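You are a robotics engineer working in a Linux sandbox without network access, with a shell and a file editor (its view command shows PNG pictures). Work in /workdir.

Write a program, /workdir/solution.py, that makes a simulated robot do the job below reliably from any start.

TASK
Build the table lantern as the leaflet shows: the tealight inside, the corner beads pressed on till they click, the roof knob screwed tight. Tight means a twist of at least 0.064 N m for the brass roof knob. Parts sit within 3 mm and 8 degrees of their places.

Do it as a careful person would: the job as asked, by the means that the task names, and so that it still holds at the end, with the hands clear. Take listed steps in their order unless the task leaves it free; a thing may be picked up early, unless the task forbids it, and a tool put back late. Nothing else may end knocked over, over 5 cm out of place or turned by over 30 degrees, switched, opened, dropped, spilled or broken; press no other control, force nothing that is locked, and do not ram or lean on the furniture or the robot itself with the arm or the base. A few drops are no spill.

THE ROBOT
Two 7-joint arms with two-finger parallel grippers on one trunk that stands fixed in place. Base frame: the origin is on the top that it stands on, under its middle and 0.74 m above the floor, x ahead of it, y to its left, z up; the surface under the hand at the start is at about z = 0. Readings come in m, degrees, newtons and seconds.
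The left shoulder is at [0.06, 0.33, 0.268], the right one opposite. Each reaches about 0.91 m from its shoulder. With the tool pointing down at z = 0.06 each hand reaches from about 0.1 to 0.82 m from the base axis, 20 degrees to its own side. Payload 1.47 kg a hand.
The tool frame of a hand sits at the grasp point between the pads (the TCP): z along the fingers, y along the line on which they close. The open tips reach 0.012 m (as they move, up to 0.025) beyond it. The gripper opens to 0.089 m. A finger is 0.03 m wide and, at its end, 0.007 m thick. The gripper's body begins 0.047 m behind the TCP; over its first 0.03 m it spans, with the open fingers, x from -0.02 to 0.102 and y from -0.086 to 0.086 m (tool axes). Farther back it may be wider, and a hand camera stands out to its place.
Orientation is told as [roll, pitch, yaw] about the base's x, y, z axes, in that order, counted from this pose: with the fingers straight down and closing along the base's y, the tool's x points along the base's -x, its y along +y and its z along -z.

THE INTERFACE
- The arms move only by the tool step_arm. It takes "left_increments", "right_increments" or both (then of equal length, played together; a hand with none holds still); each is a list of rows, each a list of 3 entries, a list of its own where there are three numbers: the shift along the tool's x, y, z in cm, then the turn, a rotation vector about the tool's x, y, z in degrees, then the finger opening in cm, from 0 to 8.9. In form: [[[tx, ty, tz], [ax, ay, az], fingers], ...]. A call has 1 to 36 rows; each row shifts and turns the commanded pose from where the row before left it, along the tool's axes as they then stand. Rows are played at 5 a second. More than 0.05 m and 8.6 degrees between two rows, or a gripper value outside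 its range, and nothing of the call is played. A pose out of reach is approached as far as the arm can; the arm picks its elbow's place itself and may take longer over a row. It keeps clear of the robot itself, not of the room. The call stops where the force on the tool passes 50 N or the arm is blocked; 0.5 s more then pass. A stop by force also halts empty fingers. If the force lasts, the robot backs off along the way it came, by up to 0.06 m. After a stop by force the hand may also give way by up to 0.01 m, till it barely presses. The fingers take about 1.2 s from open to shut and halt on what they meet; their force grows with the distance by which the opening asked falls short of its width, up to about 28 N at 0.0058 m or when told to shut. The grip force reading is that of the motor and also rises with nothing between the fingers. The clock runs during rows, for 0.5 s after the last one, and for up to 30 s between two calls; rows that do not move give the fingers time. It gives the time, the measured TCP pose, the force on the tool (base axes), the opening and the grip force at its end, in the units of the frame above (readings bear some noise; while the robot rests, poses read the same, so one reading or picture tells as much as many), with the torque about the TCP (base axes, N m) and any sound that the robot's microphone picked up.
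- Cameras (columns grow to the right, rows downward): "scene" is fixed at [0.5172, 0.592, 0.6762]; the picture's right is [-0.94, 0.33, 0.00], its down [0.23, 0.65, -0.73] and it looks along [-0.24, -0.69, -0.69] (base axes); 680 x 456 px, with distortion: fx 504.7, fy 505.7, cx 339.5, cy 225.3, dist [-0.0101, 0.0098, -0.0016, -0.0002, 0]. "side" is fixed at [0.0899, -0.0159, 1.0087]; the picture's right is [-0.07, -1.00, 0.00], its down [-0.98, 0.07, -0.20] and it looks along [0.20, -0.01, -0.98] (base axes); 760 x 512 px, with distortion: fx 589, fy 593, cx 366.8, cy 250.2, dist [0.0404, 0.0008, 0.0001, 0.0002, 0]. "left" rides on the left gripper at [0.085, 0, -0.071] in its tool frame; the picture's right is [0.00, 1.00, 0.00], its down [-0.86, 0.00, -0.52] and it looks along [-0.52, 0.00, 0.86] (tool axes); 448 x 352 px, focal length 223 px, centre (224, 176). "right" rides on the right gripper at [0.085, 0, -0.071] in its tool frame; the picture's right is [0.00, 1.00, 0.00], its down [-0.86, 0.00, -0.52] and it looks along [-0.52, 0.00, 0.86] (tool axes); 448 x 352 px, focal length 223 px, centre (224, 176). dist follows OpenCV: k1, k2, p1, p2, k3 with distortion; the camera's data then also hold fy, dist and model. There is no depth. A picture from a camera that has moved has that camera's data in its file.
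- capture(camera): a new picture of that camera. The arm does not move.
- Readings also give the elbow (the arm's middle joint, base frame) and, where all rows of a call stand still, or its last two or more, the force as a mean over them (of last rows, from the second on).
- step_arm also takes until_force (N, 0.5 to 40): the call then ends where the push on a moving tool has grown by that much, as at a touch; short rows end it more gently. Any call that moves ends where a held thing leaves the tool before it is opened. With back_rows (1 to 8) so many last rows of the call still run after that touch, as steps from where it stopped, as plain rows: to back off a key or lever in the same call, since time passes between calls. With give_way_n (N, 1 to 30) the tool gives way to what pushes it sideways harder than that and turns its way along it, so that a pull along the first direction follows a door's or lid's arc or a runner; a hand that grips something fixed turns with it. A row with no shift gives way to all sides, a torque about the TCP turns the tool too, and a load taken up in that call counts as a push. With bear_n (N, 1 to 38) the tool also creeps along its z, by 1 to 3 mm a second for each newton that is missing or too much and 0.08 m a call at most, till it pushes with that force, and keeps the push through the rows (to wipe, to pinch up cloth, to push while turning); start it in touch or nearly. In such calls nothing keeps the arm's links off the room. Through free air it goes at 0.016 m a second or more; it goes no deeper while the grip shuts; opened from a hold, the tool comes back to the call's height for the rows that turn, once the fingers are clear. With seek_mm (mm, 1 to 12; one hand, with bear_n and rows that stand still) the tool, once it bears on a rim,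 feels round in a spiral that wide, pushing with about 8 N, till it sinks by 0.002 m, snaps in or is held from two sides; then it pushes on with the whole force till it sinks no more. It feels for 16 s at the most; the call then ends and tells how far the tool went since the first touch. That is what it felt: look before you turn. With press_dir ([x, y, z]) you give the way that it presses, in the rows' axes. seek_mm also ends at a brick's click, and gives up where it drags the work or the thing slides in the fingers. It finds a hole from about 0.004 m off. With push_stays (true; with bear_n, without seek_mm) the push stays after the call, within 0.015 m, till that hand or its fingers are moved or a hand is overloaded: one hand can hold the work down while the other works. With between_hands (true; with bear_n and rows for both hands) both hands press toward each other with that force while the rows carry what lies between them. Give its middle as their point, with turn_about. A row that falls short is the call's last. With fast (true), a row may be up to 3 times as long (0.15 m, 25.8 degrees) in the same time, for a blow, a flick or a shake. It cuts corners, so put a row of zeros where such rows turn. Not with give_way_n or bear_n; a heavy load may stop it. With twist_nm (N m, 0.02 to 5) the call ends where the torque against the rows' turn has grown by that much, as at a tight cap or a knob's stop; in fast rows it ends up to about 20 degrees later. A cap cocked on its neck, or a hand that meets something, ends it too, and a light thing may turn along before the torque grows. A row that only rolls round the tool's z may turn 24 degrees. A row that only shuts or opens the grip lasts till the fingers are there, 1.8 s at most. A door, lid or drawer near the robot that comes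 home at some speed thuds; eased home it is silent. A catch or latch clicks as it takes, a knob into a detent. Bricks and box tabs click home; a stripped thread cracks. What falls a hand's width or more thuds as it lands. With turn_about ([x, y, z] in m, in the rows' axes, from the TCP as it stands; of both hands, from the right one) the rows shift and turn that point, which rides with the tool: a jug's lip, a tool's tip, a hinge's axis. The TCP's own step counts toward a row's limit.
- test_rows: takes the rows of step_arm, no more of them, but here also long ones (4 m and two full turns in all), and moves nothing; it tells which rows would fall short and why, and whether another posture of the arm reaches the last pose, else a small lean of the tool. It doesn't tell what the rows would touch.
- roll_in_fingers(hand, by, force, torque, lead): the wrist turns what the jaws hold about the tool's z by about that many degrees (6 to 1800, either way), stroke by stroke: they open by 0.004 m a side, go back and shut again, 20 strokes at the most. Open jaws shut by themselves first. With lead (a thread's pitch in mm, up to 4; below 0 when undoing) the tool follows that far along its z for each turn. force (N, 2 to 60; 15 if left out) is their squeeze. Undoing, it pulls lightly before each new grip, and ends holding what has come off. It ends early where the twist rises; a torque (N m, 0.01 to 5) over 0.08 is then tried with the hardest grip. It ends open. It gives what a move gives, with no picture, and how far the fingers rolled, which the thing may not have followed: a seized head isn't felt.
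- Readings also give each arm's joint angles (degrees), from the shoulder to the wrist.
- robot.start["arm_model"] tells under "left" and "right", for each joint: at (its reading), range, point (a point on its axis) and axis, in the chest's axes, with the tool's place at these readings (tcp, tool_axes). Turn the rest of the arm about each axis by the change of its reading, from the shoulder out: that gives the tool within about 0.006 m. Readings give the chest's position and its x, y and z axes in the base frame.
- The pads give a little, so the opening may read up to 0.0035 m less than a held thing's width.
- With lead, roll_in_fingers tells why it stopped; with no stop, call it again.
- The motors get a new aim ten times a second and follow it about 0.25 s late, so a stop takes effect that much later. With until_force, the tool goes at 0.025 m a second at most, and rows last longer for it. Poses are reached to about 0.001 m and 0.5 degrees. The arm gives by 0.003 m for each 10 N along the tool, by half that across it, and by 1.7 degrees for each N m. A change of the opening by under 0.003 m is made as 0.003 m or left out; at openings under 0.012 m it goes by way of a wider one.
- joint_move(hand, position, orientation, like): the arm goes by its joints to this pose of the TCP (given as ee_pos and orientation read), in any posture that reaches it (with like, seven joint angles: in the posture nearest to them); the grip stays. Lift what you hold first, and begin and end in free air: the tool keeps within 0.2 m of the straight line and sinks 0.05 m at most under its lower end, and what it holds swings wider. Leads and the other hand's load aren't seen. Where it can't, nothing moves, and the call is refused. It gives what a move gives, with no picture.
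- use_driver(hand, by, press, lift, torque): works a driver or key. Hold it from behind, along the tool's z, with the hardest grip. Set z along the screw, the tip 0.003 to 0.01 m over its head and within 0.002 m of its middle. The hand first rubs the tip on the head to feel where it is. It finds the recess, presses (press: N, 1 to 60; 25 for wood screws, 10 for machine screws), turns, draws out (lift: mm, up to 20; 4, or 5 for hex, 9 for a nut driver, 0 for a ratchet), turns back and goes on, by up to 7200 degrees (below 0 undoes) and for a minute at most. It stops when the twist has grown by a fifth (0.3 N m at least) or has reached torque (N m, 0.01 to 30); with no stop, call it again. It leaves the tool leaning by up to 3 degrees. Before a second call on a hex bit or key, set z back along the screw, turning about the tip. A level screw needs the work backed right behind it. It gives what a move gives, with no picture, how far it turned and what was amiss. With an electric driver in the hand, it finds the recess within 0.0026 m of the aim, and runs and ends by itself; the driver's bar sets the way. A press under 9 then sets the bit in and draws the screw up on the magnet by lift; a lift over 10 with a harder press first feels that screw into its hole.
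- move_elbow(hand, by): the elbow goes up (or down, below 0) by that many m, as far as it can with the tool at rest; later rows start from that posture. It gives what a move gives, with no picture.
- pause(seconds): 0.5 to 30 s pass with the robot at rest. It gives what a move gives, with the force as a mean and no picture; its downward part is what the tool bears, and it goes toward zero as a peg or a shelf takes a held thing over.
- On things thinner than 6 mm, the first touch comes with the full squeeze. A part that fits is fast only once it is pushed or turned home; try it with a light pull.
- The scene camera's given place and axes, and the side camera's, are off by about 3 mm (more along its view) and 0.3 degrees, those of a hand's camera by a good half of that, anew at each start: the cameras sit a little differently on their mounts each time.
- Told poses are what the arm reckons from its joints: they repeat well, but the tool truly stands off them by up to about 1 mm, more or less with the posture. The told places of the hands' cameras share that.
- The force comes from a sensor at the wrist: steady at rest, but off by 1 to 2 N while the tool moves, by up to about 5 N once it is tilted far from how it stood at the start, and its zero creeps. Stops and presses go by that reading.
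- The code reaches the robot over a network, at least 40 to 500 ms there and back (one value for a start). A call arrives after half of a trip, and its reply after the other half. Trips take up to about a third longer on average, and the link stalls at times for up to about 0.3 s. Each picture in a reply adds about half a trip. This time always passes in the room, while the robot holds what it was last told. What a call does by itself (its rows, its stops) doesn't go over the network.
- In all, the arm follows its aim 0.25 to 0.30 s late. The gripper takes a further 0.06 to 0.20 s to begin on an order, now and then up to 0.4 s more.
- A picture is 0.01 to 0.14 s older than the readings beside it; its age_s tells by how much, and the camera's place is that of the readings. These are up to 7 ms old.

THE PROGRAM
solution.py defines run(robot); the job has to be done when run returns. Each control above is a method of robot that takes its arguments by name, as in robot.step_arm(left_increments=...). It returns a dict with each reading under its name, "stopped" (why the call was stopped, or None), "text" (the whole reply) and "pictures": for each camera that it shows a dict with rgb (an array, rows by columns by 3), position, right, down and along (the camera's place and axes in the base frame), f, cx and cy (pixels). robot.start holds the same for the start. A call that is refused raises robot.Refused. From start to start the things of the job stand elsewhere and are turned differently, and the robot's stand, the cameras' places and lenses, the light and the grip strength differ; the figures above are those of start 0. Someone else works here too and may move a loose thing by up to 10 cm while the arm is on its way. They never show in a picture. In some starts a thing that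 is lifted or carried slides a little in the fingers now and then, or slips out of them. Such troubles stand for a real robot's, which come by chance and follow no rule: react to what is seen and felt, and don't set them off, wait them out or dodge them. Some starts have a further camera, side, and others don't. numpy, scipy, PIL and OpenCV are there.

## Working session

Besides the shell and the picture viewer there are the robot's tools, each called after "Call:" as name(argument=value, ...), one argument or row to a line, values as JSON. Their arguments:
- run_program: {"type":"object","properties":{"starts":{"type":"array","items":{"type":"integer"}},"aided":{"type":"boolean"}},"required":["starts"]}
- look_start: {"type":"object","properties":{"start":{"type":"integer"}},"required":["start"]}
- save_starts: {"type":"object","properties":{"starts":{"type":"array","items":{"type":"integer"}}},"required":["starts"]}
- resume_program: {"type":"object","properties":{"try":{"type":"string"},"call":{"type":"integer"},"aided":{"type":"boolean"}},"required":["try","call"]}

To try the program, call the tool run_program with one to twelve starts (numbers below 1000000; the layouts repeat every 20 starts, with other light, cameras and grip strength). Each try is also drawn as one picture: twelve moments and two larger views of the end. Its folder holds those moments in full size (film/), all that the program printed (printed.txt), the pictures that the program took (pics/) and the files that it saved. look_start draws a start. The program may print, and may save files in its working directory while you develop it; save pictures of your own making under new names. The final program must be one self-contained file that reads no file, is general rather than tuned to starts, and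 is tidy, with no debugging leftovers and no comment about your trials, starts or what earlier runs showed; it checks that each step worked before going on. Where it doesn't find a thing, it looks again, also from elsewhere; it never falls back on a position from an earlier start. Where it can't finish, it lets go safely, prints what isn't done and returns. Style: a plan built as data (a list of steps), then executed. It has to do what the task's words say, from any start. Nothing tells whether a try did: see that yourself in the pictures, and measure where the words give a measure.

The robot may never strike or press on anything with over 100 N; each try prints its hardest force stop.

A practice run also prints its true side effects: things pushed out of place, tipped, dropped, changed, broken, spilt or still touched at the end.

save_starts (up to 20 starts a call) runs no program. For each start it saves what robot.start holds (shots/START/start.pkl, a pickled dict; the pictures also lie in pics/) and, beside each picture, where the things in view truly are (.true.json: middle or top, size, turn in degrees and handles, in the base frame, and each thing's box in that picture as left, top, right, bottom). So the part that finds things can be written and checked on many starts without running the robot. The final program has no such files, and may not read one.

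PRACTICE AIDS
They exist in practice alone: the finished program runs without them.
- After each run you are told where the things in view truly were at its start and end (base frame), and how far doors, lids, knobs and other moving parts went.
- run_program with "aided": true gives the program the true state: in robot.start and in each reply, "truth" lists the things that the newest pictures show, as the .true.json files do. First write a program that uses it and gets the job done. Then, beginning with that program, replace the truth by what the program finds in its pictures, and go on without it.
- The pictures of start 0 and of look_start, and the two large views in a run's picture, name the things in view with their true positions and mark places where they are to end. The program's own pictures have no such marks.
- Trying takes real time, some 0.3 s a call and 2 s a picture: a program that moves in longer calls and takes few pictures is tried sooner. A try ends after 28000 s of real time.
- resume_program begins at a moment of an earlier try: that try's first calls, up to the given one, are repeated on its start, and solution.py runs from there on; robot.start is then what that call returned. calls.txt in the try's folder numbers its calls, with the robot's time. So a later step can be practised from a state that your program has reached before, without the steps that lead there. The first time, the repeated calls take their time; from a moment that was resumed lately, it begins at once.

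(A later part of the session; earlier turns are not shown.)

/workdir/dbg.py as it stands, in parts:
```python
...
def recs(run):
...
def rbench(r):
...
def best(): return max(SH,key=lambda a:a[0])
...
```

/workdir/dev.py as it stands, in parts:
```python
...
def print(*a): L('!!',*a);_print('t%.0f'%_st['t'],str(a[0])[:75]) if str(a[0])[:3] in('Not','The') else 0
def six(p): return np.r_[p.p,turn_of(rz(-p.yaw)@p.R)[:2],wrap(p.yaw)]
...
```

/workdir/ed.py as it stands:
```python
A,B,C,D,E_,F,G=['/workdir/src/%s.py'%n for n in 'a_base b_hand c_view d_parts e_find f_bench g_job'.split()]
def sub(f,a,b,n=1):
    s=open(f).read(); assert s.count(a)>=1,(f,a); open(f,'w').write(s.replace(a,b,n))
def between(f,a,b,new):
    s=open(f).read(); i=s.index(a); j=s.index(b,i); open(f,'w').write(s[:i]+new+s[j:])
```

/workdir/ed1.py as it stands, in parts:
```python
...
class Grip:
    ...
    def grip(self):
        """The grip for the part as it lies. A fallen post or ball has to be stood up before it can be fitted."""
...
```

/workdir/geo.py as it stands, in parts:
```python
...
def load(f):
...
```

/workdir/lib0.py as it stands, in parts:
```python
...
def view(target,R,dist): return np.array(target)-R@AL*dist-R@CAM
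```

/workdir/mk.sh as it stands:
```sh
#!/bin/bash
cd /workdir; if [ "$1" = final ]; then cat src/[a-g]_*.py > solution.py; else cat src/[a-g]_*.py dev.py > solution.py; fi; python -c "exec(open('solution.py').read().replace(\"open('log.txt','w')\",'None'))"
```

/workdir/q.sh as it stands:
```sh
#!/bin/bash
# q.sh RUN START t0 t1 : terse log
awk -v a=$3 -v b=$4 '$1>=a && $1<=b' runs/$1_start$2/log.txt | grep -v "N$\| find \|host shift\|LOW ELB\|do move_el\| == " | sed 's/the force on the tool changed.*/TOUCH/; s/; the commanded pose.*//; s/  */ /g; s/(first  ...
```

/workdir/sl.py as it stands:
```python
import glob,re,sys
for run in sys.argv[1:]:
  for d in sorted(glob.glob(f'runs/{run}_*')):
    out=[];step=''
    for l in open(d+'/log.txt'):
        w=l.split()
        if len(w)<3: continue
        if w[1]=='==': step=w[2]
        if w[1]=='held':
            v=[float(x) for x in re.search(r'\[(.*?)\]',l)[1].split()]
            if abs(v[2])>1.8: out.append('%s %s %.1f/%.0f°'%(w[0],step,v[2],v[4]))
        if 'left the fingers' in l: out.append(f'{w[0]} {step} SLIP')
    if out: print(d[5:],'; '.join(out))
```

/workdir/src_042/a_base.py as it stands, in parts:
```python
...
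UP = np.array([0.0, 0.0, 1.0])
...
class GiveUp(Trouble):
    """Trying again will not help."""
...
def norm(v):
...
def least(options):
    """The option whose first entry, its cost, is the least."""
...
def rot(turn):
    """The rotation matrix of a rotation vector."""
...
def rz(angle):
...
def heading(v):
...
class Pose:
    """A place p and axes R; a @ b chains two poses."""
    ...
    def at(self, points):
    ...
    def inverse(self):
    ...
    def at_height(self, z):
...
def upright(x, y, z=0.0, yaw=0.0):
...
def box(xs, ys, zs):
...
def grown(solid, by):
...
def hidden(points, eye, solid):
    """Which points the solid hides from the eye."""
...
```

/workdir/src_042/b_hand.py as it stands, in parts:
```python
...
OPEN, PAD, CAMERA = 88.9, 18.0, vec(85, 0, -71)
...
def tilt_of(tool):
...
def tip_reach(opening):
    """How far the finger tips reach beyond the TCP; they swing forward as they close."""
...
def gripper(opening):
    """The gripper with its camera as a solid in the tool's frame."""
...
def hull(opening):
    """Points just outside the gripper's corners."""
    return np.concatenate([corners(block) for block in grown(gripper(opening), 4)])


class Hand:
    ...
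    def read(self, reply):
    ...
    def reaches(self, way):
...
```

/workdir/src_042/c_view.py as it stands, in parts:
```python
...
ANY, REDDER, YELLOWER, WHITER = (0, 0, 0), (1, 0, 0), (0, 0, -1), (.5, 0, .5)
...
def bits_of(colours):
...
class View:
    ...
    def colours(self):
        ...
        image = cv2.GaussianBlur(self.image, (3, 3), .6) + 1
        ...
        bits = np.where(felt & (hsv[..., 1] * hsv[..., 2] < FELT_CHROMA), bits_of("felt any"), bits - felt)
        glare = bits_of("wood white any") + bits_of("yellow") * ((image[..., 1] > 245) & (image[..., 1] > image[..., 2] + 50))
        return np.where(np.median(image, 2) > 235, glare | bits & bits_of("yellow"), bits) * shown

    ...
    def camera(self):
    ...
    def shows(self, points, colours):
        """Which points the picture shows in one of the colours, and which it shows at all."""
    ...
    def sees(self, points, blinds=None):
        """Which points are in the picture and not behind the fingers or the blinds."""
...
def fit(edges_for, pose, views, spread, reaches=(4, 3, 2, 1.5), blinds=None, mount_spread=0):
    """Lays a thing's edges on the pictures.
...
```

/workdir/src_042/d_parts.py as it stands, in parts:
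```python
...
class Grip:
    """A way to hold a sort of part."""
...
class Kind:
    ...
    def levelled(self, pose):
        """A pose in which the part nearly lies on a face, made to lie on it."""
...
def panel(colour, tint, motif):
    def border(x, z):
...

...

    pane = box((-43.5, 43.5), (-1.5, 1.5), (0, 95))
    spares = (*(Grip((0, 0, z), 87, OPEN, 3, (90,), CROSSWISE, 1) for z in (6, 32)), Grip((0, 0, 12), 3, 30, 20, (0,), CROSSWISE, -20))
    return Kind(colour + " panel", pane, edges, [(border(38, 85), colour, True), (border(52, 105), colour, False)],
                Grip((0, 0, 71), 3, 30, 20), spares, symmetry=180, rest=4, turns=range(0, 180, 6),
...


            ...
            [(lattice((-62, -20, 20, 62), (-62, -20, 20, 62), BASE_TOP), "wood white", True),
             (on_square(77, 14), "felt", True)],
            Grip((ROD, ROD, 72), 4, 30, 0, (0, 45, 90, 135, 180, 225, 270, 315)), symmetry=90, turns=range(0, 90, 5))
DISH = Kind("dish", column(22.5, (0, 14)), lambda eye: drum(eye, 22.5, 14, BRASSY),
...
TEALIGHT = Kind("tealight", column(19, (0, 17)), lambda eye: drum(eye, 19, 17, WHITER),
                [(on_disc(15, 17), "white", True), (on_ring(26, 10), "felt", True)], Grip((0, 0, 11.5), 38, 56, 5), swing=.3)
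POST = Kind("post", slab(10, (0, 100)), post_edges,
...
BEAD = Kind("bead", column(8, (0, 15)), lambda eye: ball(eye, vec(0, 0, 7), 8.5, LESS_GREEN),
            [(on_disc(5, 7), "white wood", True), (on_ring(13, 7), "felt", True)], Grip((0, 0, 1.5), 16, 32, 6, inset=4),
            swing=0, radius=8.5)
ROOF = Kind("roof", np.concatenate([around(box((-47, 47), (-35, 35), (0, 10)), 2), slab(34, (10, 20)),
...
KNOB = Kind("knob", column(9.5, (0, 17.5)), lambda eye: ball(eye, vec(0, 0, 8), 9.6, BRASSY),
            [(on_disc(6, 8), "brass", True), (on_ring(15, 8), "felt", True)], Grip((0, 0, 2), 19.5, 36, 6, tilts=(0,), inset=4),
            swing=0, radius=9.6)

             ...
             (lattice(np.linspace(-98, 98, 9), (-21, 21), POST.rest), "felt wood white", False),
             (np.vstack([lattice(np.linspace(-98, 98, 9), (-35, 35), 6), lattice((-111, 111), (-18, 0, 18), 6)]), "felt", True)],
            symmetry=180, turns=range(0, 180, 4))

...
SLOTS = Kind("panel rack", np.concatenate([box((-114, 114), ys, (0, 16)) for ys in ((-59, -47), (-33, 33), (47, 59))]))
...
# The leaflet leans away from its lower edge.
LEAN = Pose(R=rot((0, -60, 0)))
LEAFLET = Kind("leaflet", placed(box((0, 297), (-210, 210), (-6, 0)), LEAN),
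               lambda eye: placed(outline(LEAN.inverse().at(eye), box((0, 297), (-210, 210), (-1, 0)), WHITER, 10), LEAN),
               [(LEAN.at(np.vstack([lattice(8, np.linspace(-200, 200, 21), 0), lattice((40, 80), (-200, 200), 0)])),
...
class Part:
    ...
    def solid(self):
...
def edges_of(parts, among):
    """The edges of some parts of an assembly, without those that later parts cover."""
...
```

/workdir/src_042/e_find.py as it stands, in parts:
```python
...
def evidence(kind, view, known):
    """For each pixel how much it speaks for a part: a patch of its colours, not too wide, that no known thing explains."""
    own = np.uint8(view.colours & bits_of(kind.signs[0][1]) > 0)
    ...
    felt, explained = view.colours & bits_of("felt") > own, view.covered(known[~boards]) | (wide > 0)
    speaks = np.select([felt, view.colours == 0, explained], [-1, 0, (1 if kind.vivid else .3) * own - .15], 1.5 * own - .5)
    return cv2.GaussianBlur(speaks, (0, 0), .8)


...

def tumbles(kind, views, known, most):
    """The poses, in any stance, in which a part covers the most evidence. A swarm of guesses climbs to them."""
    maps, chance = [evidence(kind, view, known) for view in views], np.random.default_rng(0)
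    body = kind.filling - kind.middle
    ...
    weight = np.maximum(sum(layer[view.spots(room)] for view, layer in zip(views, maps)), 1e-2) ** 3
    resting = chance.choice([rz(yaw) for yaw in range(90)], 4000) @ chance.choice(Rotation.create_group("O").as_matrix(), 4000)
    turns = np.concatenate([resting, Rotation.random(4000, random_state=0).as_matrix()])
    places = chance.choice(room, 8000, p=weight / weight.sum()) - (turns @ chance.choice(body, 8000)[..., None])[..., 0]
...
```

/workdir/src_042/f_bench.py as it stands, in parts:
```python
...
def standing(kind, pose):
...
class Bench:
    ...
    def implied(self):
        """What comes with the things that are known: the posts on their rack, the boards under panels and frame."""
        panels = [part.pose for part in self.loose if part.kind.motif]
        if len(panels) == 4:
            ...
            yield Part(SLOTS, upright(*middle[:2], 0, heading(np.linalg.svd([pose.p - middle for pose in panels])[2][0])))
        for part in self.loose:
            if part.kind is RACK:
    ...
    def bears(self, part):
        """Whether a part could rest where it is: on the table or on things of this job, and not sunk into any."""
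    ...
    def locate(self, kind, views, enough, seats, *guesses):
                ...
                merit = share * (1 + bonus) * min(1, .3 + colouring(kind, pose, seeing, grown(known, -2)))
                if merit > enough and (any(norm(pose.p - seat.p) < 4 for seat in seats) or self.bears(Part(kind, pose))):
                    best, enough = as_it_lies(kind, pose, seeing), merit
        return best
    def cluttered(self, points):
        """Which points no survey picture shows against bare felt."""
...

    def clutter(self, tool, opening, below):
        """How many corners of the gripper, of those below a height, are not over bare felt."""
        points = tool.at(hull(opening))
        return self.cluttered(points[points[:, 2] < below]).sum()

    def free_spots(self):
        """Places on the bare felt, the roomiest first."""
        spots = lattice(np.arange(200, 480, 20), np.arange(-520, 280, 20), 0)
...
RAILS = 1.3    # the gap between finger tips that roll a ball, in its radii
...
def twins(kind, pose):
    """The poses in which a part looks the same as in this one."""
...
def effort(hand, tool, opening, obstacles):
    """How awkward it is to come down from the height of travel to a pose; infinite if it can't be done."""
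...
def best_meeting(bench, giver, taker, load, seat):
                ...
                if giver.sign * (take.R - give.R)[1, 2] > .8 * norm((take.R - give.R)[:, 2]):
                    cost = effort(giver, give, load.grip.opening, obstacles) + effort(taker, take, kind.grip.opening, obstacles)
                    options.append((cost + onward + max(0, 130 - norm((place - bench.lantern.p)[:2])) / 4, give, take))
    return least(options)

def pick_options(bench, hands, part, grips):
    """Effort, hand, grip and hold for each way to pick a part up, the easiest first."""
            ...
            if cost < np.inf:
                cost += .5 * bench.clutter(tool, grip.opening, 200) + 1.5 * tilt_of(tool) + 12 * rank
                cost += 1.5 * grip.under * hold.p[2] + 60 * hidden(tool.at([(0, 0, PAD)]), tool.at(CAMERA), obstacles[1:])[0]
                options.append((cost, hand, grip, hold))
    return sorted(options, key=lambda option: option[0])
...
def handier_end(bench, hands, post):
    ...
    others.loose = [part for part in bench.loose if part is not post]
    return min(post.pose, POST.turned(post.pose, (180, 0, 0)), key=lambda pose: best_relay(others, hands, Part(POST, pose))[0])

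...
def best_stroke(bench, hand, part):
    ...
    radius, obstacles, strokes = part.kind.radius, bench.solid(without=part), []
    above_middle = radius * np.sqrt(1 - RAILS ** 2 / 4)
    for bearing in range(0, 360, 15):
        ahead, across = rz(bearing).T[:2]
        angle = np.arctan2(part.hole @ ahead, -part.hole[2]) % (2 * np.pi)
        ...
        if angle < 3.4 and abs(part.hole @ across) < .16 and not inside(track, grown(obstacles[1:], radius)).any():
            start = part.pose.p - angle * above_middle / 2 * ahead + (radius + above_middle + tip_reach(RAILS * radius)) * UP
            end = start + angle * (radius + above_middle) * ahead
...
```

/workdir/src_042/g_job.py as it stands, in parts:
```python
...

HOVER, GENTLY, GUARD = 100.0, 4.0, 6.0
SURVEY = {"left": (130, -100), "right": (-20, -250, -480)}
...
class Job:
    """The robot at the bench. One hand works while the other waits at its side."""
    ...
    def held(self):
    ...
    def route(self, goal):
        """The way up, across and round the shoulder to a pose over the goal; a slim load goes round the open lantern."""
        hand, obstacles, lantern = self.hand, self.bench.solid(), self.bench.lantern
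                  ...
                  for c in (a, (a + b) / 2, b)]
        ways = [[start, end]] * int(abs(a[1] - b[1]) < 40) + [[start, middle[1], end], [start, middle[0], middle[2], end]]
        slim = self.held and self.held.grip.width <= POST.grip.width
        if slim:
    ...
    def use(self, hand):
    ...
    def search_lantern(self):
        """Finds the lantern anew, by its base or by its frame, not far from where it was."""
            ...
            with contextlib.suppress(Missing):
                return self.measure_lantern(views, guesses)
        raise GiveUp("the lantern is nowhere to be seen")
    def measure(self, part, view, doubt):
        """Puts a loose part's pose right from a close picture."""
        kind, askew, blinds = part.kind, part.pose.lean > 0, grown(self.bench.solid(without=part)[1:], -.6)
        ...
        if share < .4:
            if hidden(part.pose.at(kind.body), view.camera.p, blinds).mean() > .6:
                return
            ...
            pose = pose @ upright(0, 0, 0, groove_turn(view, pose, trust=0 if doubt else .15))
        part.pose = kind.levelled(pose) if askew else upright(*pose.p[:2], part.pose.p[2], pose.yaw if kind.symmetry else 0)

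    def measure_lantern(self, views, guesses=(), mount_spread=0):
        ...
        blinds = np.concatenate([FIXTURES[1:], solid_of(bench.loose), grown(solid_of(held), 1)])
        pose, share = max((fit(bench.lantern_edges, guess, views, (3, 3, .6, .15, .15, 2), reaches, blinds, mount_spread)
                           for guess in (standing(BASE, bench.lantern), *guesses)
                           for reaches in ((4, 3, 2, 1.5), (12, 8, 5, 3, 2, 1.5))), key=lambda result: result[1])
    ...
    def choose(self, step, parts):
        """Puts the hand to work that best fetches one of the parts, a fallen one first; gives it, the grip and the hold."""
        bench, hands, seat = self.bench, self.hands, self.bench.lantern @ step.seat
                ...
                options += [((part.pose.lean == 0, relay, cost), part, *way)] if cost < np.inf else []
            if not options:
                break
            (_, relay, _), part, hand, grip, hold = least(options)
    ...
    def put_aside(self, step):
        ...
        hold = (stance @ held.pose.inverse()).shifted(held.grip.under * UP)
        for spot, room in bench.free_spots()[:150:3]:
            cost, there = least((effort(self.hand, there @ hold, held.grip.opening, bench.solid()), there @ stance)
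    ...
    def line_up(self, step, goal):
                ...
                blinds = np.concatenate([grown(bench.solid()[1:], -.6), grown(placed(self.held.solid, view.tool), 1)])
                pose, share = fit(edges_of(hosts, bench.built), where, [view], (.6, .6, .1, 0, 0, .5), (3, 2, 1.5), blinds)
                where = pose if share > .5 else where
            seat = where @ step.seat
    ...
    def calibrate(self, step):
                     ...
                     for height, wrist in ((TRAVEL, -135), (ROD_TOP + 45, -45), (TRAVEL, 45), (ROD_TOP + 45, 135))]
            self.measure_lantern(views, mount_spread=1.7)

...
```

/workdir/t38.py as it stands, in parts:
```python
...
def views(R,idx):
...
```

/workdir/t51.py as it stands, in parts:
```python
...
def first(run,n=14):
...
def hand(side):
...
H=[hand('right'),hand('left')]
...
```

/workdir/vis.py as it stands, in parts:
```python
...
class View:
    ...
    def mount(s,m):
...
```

View /workdir/v/a.png

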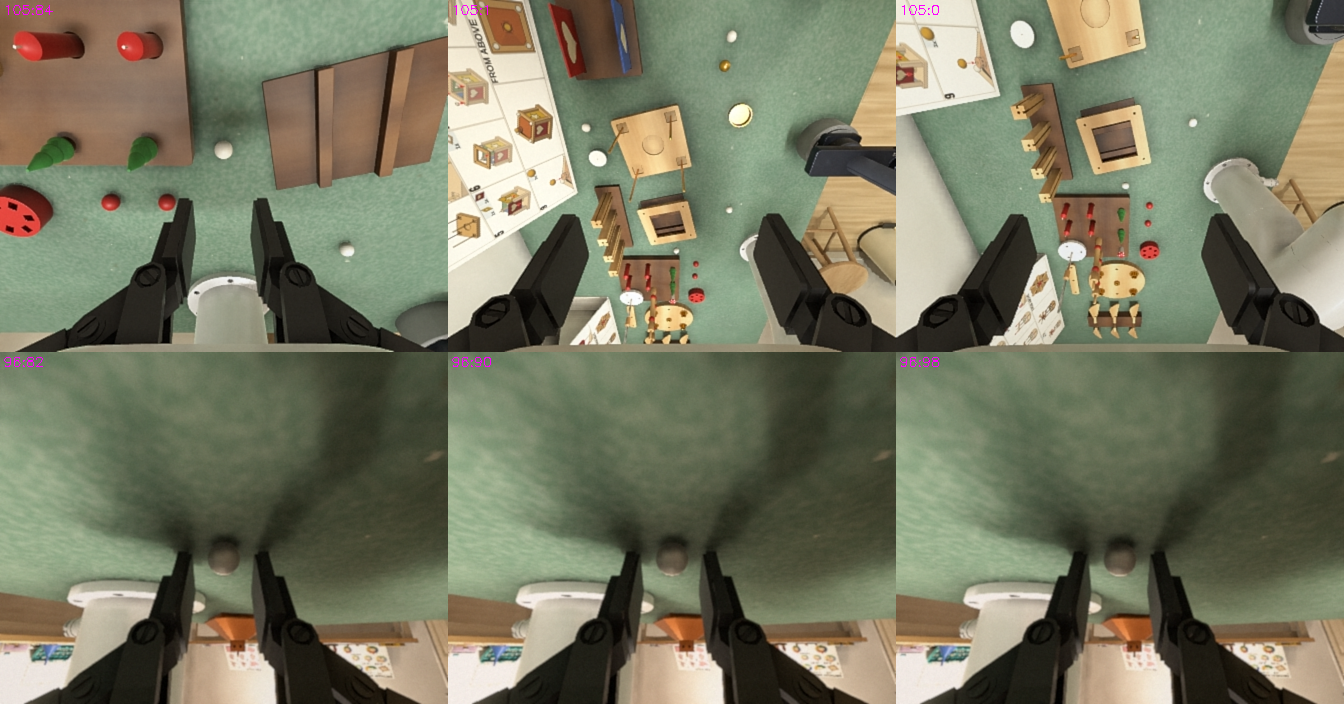

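```bash
cd /workdir && cat runs/0{38,40,41,42}_*/log.txt | grep " part .*FAIL" | sed 's/.*part \([a-z]*\).*share \([0-9.]*\).*/\1 \2/' | sort | tr '\n' ';'; echo; cat runs/0{38,40,41,42}_*/log.txt | grep " part .*share" | grep -v FAIL | sed 's/.*part \([a-z]*\).*share \([0-9.]*\).*/\2 \1/' | sort | head -24 | tr '\n' ';'; echo; echo seat; cat runs/0{38,40,41,42}_*/log.txt | awk '/ == /{s=$3} / seat \[/{print $3,$4,$5,$6,s}' | sort | head -16 | tr -s ' ' | tr '\n' ';'; echo; echo lantern;  cat runs/0{38,40,41,42}_*/log.txt | awk '/ == /{s=$3} / lantern \[/{sub(/.*share /,""); print $1,$4,s}' | sort | head -30 | tr -s ' '| tr '\n' ';'; echo; echo held; cat runs/0{38,40,41,42}_*/log.txt | awk '/ == /{s=$3} / held \[/{sub(/.*share /,""); print $1,$4,s}' | sort | head -24 | tr -s ' '| tr '\n' ';'; ./q.sh 042 96 1156 1165 | cut -c1-80
```

```text
bead 0.00;bead 0.00;bead 0.00;bead 0.00;bead 0.36;bead 0.36;dish 0.00;dish 0.00;dish 0.35;dish 0.38;knob 0.00;roof 0.00;roof 0.09;tealight 0.00;tealight 0.00;tealight 0.00;tealight 0.00;
0.43 bead;0.43 bead;0.45 dish;0.50 dish;0.50 red;0.52 blue;0.52 green;0.54 bead;0.54 knob;0.55 blue;0.55 dish;0.55 green;0.57 tealight;0.57 tealight;0.57 tealight;0.57 tealight;0.57 tealight;0.57 tealight;0.57 tealight;0.57 tealight;0.57 tealight;0.57 tealight;0.57 tealight;0.57 tealight;
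seat
[0.43 0.57] dish;[0.43 0.67] dish;[0.48 0.88] dish;[0.52] dish;[0.52] dish;[0.52] dish;[0.52] dish;[0.52] dish;[0.52] dish;[0.57] dish;[0.57] dish;[0.57] dish;[0.57] post;[0.59] post;[0.61] dish;[0.61] dish;
lantern
0.27 [0. calibrate;0.28 [0. calibrate;0.29 [0. calibrate;0.31 [0. calibrate;0.50 calibrate;0.53 calibrate;0.57 calibrate;0.60 roof;0.62 roof;0.63 roof;0.63 roof;0.64 roof;0.65 roof;0.66 bead;0.66 knob;0.66 roof;0.67 roof;0.67 roof;0.68 bead;0.68 frame;0.68 roof;0.69 bead;0.69 bead;0.69 frame;0.69 knob;0.69 roof;0.70 frame;0.70 roof;0.70 roof;0.71 bead;
held
0.32 green;0.34 green;0.36 green;0.38 green;0.41 bead;0.41 green;0.41 green;0.42 green;0.45 bead;0.45 dish;0.46 bead;0.46 green;0.48 roof;0.48 roof;0.50 bead;0.50 bead;0.50 roof;0.51 green;0.51 roof;0.51 roof;0.52 roof;0.54 bead;0.54 bead;0.54 roof;#97  1156 part bead [0.12 -0.23 0. ] s0.86  
#98  1162 part bead [0.11 0.52 0. ] s0.43  
```

```bash
cd /workdir && for d in runs/0{38,40,41,42}_*; do awk -v d=${d#runs/} '/ == /{s=$3} s=="calibrate" && / lantern \[/{x=$0; sub(/.*share /,""); a=a" "$1} END{print d a}' $d/log.txt; done | awk '{m=1; for(i=2;i<=NF;i++) if($i<m) m=$i; if (m<.8) print}'; grep -H " part dish.*FAIL" runs/0{38,40,41,42}_*/log.txt | cut -c1-110;  grep -A6 " part dish.*share 0.3.*FAIL" runs/0{38,40,41,42}_*/log.txt -h | grep locate | cut -c1-60; grep -B4 " part dish.*share 0.3.*FAIL" runs/0{38,40,41,42}_*/log.txt -h | grep choose | cut -c1-60
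```

```text
041_start83 0.28 0.91 0.90 0.85
041_start84 0.31 0.57 0.94 0.94
041_start86 0.27 0.53 0.89 0.94
042_start99 0.29 0.50 0.91 0.96
runs/038_start69/log.txt:  154     part dish [0. 0. 0.] share 0.38 (first 0.38) FAIL
runs/040_start72/log.txt:  212     part dish [0. 0. 0.] share 0.00 (first 0.00) FAIL
runs/040_start78/log.txt:  143     part dish [0. 0. 0.] share 0.00 (first 0.00) FAIL
runs/042_start101/log.txt:  133     part dish [0. 0. 0.] share 0.35 (first 0.35) FAIL
  156     locate 2 dish c[ 316.2 -154.4   13.1] lean 0 z[0. 
  136     choose ('r', 'dish c[360. -80.   7.] lean 0 z[0. 0
  118     choose ('l', 'dish c[ 316.3 -146.7    7. ] lean 0 
```

```bash
cd /workdir && python - <<'E'
from ed import *
sub(G,'''        """Puts a loose part's pose right from a close picture."""''','''        """Puts a loose part's pose right from a close picture. With no doubt, a faint trace of it is enough."""''')
sub(G,"            if hidden(part.pose.at(kind.body), view.camera.p, blinds).mean() > .6:","            if (share > .2 and not doubt) or hidden(part.pose.at(kind.body), view.camera.p, blinds).mean() > .6:")
sub(G,"return self.measure_lantern(views, guesses)","return self.measure_lantern(views, guesses, 0 if self.hand.mount.any() else MOUNT_SPREAD)")
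sub(G,"self.measure_lantern(views, mount_spread=1.7)","self.measure_lantern(views, mount_spread=MOUNT_SPREAD)")
sub(G,"HOVER, GENTLY, GUARD = 100.0, 4.0, 6.0","HOVER, GENTLY, GUARD, MOUNT_SPREAD = 100.0, 4.0, 6.0, 1.7")
between(F,"    def clutter(self","    def free_spots",'''    def clutter(self, tool, opening, below):
        """How many corners of the gripper, of those below a height, are not over bare felt; the lowest count most."""
        points = tool.at(hull(opening))
        points = points[points[:, 2] < below]
        return self.cluttered(points) @ np.where(points[:, 2] < 15, 12, 1)

''')
E
python - <<'E'
from t51 import *
for run in ('042_start99','041_start86','041_start84'):
    R=first(run,16);I=[i for i,r in enumerate(R) if abs(r['tool'][0][2]-308)<2][:2];b,_=rbench(R[I[0]]);V=views(R,I)
    j=Job.__new__(Job);j.bench=b;j.hands=[V[0].hand];V[0].hand.held=None;j.outlooks=lambda p:[V];SH.clear();j.search_lantern();print(I,best()[0],six(b.lantern),V[0].hand.mount)
R=recs('042_start105');b,_=rbench(R[84]);b.views=views(R,range(5))
p=min(b.loose,key=lambda p:norm(p.pose.p-(308,339,0)));print([(round(o[0]),round((p.pose@o[3]).yaw)) for o in pick_options(b,H[::-1],p,[BEAD.grip])[:6]])
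E
python sl.py 038,040,041,042 2>&1 | tail -32
```

```text
[9, 10] 0.9049676025917927 [239.4   18.65  -0.07   0.16  -0.     7.31] [-0.35  1.93  0.4  -0.06 -0.04  0.02]
[9, 10] 0.8911483253588517 [360.21  82.68   0.05   0.03   0.03  -0.21] [-1.31  0.23  3.42 -0.16  0.03  0.04]
[9, 10] 0.9673202614379085 [ 305.7  -330.44    0.04    0.1     0.02    5.21] [-0.38  1.77  4.65 -0.02 -0.08 -0.04]
[(17, -180), (20, -120), (20, 60), (20, 90), (21, -90), (24, -150)]
```

```bash
cd /workdir && python - <<'E'
from ed import *
sub(B,"grown(gripper(opening), 4)])","grown(gripper(opening), (6, 7, 2))])")
E
python - <<'E'
from t51 import *
R=recs('042_start105');b,_=rbench(R[84]);b.views=views(R,range(5))
p=min(b.loose,key=lambda p:norm(p.pose.p-(308,339,0)));print([(round(o[0]),round((p.pose@o[3]).yaw)) for o in pick_options(b,H[::-1],p,[BEAD.grip])[:6]])
E
cat sl.py; python sl.py 027 032 038 040 041 042 | tail -40
```

```text
[(19, 60), (19, -120), (22, -180), (22, 90), (23, -90), (24, -240)]
import glob,re,sys
for run in sys.argv[1:]:
  for d in sorted(glob.glob(f'runs/{run}_*')):
    out=[];step=''
    for l in open(d+'/log.txt'):
        w=l.split()
        if len(w)<3: continue
        if w[1]=='==': step=w[2]
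        if w[1]=='held':
            v=[float(x) for x in re.search(r'\[(.*?)\]',l)[1].split()]
            if abs(v[2])>1.8: out.append('%s %s %.1f/%.0f°'%(w[0],step,v[2],v[4]))
        if 'left the fingers' in l: out.append(f'{w[0]} {step} SLIP')
    if out: print(d[5:],'; '.join(out))
027_start43 809 bead -2.6/-0°
027_start46 391 blue 12.5/1°; 392 blue 4.1/-1°; 482 yellow 2.9/1°; 775 roof 4.5/-0°
027_start48 504 green 3.2/4°; 506 green 2.8/2°; 568 yellow 2.9/1°
027_start49 513 blue 2.0/1°; 640 red 1.9/-1°
027_start51 554 green 3.3/0°; 813 bead 5.4/0°; 814 bead 4.2/-0°
032_start52 643 frame SLIP
032_start58 556 yellow 3.1/0°; 658 bead SLIP
032_start68 102 dish SLIP
032_start71 312 post 2.8/-2°; 442 blue SLIP; 799 frame SLIP
038_start52 160 dish 2.9/-0°; 487 green SLIP; 766 bead -2.1/-0°
038_start61 126 dish SLIP
038_start64 145 tealight 3.2/0°; 182 post SLIP
038_start66 118 dish 2.2/0°
038_start67 469 yellow 2.2/0°
038_start68 490 frame 5.0/-0°
038_start70 312 post 2.8/-5°; 459 blue 19.6/-1°; 555 yellow 5.3/0°; 996 roof SLIP; 1065 roof 2.0/9°; 1074 roof 3.2/-0°
038_start71 458 blue SLIP
040_start73 182 dish 1.9/0°
040_start75 488 blue -1.9/2°; 490 blue 2.7/-4°
040_start77 576 frame SLIP
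040_start80 300 post 14.3/0°; 425 green 3.5/-0°; 539 frame SLIP; 634 bead SLIP
040_start82 247 dish 2.5/0°
041_start77 479 green 3.8/-0°; 927 green 14.6/5°; 928 green 8.9/8°; 930 green -16.0/-11°; 936 green 13.6/7°; 938 green -12.1/-9°; 940 green 8.1/7°; 947 green 8.8/5°; 949 green -17.1/-12°; 953 green 3.0/-0°; 959 green 14.2/8°
041_start80 273 post 2.1/-1°; 541 frame 2.8/0°
041_start85 845 bead -1.8/0°; 1052 bead -2.3/0°
041_start87 993 roof SLIP; 1082 roof SLIP
041_start88 176 dish 3.4/0°; 262 post 20.5/0°; 444 blue 4.2/-0°
041_start90 404 blue 5.6/-1°; 489 yellow 1.9/-0°
041_start91 268 tealight SLIP; 433 post 3.0/-1°; 510 post 22.9/0°; 692 frame 3.5/0°; 902 roof 8.5/0°
042_start103 687 bead 2.4/0°
042_start105 624 yellow 2.2/0°; 700 frame 4.2/0°; 981 knob SLIP
042_start92 218 dish 2.5/0°; 545 green 5.1/-1°; 585 yellow 2.2/0°
042_start93 161 dish 3.1/0°
042_start94 151 dish 2.8/0°; 455 green 2.4/0°; 568 frame 2.6/-0°
042_start95 481 post 13.3/1°; 591 blue 3.9/-1°; 644 green 4.7/-0°; 694 yellow 2.1/0°; 1067 bead 1.9/-0°; 1230 roof SLIP
042_start99 613 red 6.6/-0°
```

```bash
cd /workdir && cat > lint.py <<'E'
import ast,re,glob,collections
src=''.join(open(f).read() for f in sorted(glob.glob('src/[a-g]_*.py')))
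for f in sorted(glob.glob('src/[a-g]_*.py')):
    for n,l in enumerate(open(f),1):
        if len(l)>121: print(f[4:5],n,len(l)-1,l.strip()[:60])
t=ast.parse(src);use=collections.Counter()
for n in ast.walk(t):
    if isinstance(n,ast.Name) and isinstance(n.ctx,ast.Load): use[n.id]+=1
    if isinstance(n,ast.Attribute) and isinstance(n.ctx,ast.Load): use[n.attr]+=1
for n in ast.walk(t):
    name=n.name if isinstance(n,(ast.FunctionDef,ast.ClassDef,ast.alias)) else n.id if isinstance(n,ast.Name) else n.attr if isinstance(n,ast.Attribute) else None
    if name and not use[name] and not name.startswith('_'): print('unused',name)
    if isinstance(n,ast.FunctionDef):
        ld={x.id for x in ast.walk(n) if isinstance(x,ast.Name) and isinstance(x.ctx,ast.Load)}
        st={x.id for x in ast.walk(n) if isinstance(x,ast.Name) and isinstance(x.ctx,ast.Store)}|{a.arg for a in n.args.args}
        if st-ld-{'_','self'}: print('local',n.name,st-ld-{'_','self'})
print(len(src.split('\n')),'lines')
E
python lint.py
```

```text
c 118 126 glare = bits_of("wood white any") + bits_of("yellow") * ((im
d 136 135 spares = (*(Grip((0, 0, z), 87, OPEN, 3, (90,), CROSSWISE, 1
d 152 125 [(on_disc(15, 17), "white", True), (on_ring(26, 10), "felt",
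d 166 121 [(on_disc(5, 7), "white wood", True), (on_ring(13, 7), "felt
d 173 128 [(on_disc(6, 8), "brass", True), (on_ring(15, 8), "felt", Tr
d 184 129 (np.vstack([lattice(np.linspace(-98, 98, 9), (-35, 35), 6), 
d 196 122 lambda eye: placed(outline(LEAN.inverse().at(eye), box((0, 2
e 62 123 """For each pixel how much it speaks for a part: a patch of 
e 70 124 speaks = np.select([felt, view.colours == 0, explained], [-1
e 77 123 own, pale = (np.concatenate([view.shows(points[view.sees(poi
e 98 127 resting = chance.choice([rz(yaw) for yaw in range(90)], 4000
f 50 122 yield Part(SLOTS, upright(*middle[:2], 0, heading(np.linalg.
f 78 121 if merit > enough and (any(norm(pose.p - seat.p) < 4 for sea
f 179 128 cost = effort(giver, give, load.grip.opening, obstacles) + e
f 193 125 cost += 1.5 * grip.under * hold.p[2] + 60 * hidden(tool.at([
f 227 127 return min(post.pose, POST.turned(post.pose, (180, 0, 0)), k
f 246 125 start = part.pose.p - angle * above_middle / 2 * ahead + (ra
g 52 121 """The way up, across and round the shoulder to a pose over 
g 60 122 ways = [[start, end]] * int(abs(a[1] - b[1]) < 40) + [[start
g 199 124 part.pose = kind.levelled(pose) if askew else upright(*pose.
g 205 121 pose, share = max((fit(bench.lantern_edges, guess, views, (3
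g 245 124 """Puts the hand to work that best fetches one of the parts,
g 433 124 if room > min(radius + 12, 55) and cost < 30 and len(options
g 434 129 way = (best_relay if lying else best_carry)(bench, self.hand
g 467 123 pose, share = fit(edges_of(hosts, bench.built), where, [view
local frame_edges {'eye'}
unused run
unused numpy
local take_stock {'step'}
local calibrate {'step'}
local stand_back {'step'}
1920 lines
```

```bash
cd /workdir && python - <<'E'
from ed import *
sub(C,'''        glare = bits_of("wood white any") + bits_of("yellow") * ((image[..., 1] > 245) & (image[..., 1] > image[..., 2] + 50))
''','''        yellowish = (image[..., 1] > 245) & (image[..., 1] > image[..., 2] + 50)
        glare = bits_of("wood white any") + bits_of("yellow") * yellowish
''')
sub(D,"for z in (6, 32)), Grip(","for z in (6, 32)),\n              Grip(")
sub(D,'''"felt", True)], Grip((0, 0, 11.5)''','''"felt", True)],\n                Grip((0, 0, 11.5)''')
sub(D,'''"felt", True)], Grip((0, 0, 1.5), 16, 32, 6, inset=4),\n            swing''','''"felt", True)],\n            Grip((0, 0, 1.5), 16, 32, 6, inset=4), swing''')
sub(D,'''"felt", True)], Grip((0, 0, 2), 19.5, 36, 6, tilts=(0,), inset=4),\n            swing''','''"felt", True)],\n            Grip((0, 0, 2), 19.5, 36, 6, tilts=(0,), inset=4), swing''')
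sub(D,'''(-18, 0, 18), 6)]), "felt", True)],''','''(-18, 0, 18), 6)]),\n              "felt", True)],''')
sub(D,'''LEAN = Pose(R=rot((0, -60, 0)))
''','''LEAN, SHEET = Pose(R=rot((0, -60, 0))), box((0, 297), (-210, 210), (-1, 0))
''')
sub(D,"at(eye), box((0, 297), (-210, 210), (-1, 0)), WHITER","at(eye), SHEET, WHITER")
sub(E_,"For each pixel how much it speaks for a part: a patch of its colours, not too wide, that no known thing explains.","How much each pixel speaks for a part: a patch of its colours, not too wide, that no known thing explains.")
sub(E_,'''    speaks = np.select([felt, view.colours == 0, explained], [-1, 0, (1 if kind.vivid else .3) * own - .15], 1.5 * own - .5)
''','''    speaks = np.select([felt, view.colours == 0, explained],
                       [-1, 0, (1 if kind.vivid else .3) * own - .15], 1.5 * own - .5)
''')
between(E_,"    own, pale = (","\n\ndef tumbles",'''    seen = [(view, points[view.sees(points, blinds)]) for view in views]
    own, pale = (np.concatenate([view.shows(points, names)[0] for view, points in seen] + [[0]]).mean()
                 for names in (colours, colours + " wood white"))
    return min(pale, .5 + 2 * own)
''')
sub(E_,'''    resting = chance.choice([rz(yaw) for yaw in range(90)], 4000) @ chance.choice(Rotation.create_group("O").as_matrix(), 4000)
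''','''    on_a_face = Rotation.create_group("O").as_matrix()
    resting = chance.choice([rz(yaw) for yaw in range(90)], 4000) @ chance.choice(on_a_face, 4000)
''')
between(F,"        panels = [part.pose for part","        for part in self.loose:",'''        panels = np.array([part.pose.p for part in self.loose if part.kind.motif])
        if len(panels) == 4:
            middle = panels.mean(0)
            yield Part(SLOTS, upright(*middle[:2], 0, heading(np.linalg.svd(panels - middle)[2][0])))
''')
sub(F,'''                if merit > enough and (any(norm(pose.p - seat.p) < 4 for seat in seats) or self.bears(Part(kind, pose))):
''','''                seated = any(norm(pose.p - seat.p) < 4 for seat in seats)
                if merit > enough and (seated or self.bears(Part(kind, pose))):
''')
sub(F,'''                    cost = effort(giver, give, load.grip.opening, obstacles) + effort(taker, take, kind.grip.opening, obstacles)
                    options.append((cost + onward + max(0, 130 - norm((place - bench.lantern.p)[:2])) / 4, give, take))
''','''                    cost = (effort(giver, give, load.grip.opening, obstacles)
                            + effort(taker, take, kind.grip.opening, obstacles)
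                            + onward + max(0, 130 - norm((place - bench.lantern.p)[:2])) / 4)
                    options.append((cost, give, take))
''')
sub(F,'''                cost += .5 * bench.clutter(tool, grip.opening, 200) + 1.5 * tilt_of(tool) + 12 * rank
                cost += 1.5 * grip.under * hold.p[2] + 60 * hidden(tool.at([(0, 0, PAD)]), tool.at(CAMERA), obstacles[1:])[0]
''','''                blind = hidden(tool.at([(0, 0, PAD)]), tool.at(CAMERA), obstacles[1:])[0]
                cost += (.5 * bench.clutter(tool, grip.opening, 200) + 1.5 * tilt_of(tool) + 12 * rank
                         + 1.5 * grip.under * hold.p[2] + 60 * blind)
''')
sub(F,"(180, 0, 0)), key=lambda pose: best_relay","(180, 0, 0)),\n               key=lambda pose: best_relay")
sub(F,'''    above_middle = radius * np.sqrt(1 - RAILS ** 2 / 4)
''','''    above_middle = radius * np.sqrt(1 - RAILS ** 2 / 4)
    over = part.pose.p + (radius + above_middle + tip_reach(RAILS * radius)) * UP
''')
sub(F,"start = part.pose.p - angle * above_middle / 2 * ahead + (radius + above_middle + tip_reach(RAILS * radius)) * UP","start = over - angle * above_middle / 2 * ahead")
sub(G,"The way up, across and round the shoulder to a pose over the goal; a slim load goes round the open lantern.","The way up, across and round the shoulder to a pose over the goal; a slim load goes round the lantern.")
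sub(G,'''        ways = [[start, end]] * int(abs(a[1] - b[1]) < 40) + [[start, middle[1], end], [start, middle[0], middle[2], end]]
''','''        ways = [[start, end]] if abs(a[1] - b[1]) < 40 else []
        ways += [[start, middle[1], end], [start, middle[0], middle[2], end]]
''')
sub(G,'''        part.pose = kind.levelled(pose) if askew else upright(*pose.p[:2], part.pose.p[2], pose.yaw if kind.symmetry else 0)
''','''        part.pose = kind.levelled(pose) if askew else standing(kind, pose).at_height(part.pose.p[2])
''')
sub(G,'''        pose, share = max((fit(bench.lantern_edges, guess, views, (3, 3, .6, .15, .15, 2), reaches, blinds, mount_spread)
''','''        spread = (3, 3, .6, .15, .15, 2)
        pose, share = max((fit(bench.lantern_edges, guess, views, spread, reaches, blinds, mount_spread)
''')
sub(G,"Puts the hand to work that best fetches one of the parts, a fallen one first; gives it, the grip and the hold.","Picks the hand that best fetches one of the parts, a fallen one first; gives part, grip and hold.")
between(G,"        for spot, room in bench.free_spots()[:150:3]:","        if not options:\n            raise GiveUp(f\"there is no room",'''        onward = best_relay if lying else best_carry
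        for spot, room in bench.free_spots()[:150:3]:
            if room <= min(radius + 12, 55) or len(options) == 5:
                break
            cost, there = least((effort(self.hand, there @ hold, held.grip.opening, bench.solid()), there @ stance)
                                for there in twins(BEAD, Pose(spot)))
            if cost < 30 and self.reaches(there @ held.pose.inverse()):
                way = onward(bench, self.hands, Part(held.kind, there), bench.lantern @ step.seat)
                options.append((cost + min(way[0], 600), there))
''')
sub(G,'''                pose, share = fit(edges_of(hosts, bench.built), where, [view], (.6, .6, .1, 0, 0, .5), (3, 2, 1.5), blinds)
''','''                edges = edges_of(hosts, bench.built)
                pose, share = fit(edges, where, [view], (.6, .6, .1, 0, 0, .5), (3, 2, 1.5), blinds)
''')
E
python lint.py | head -5; ./mk.sh
```

```text
local frame_edges {'eye'}
unused run
unused numpy
local take_stock {'step'}
local calibrate {'step'}
```

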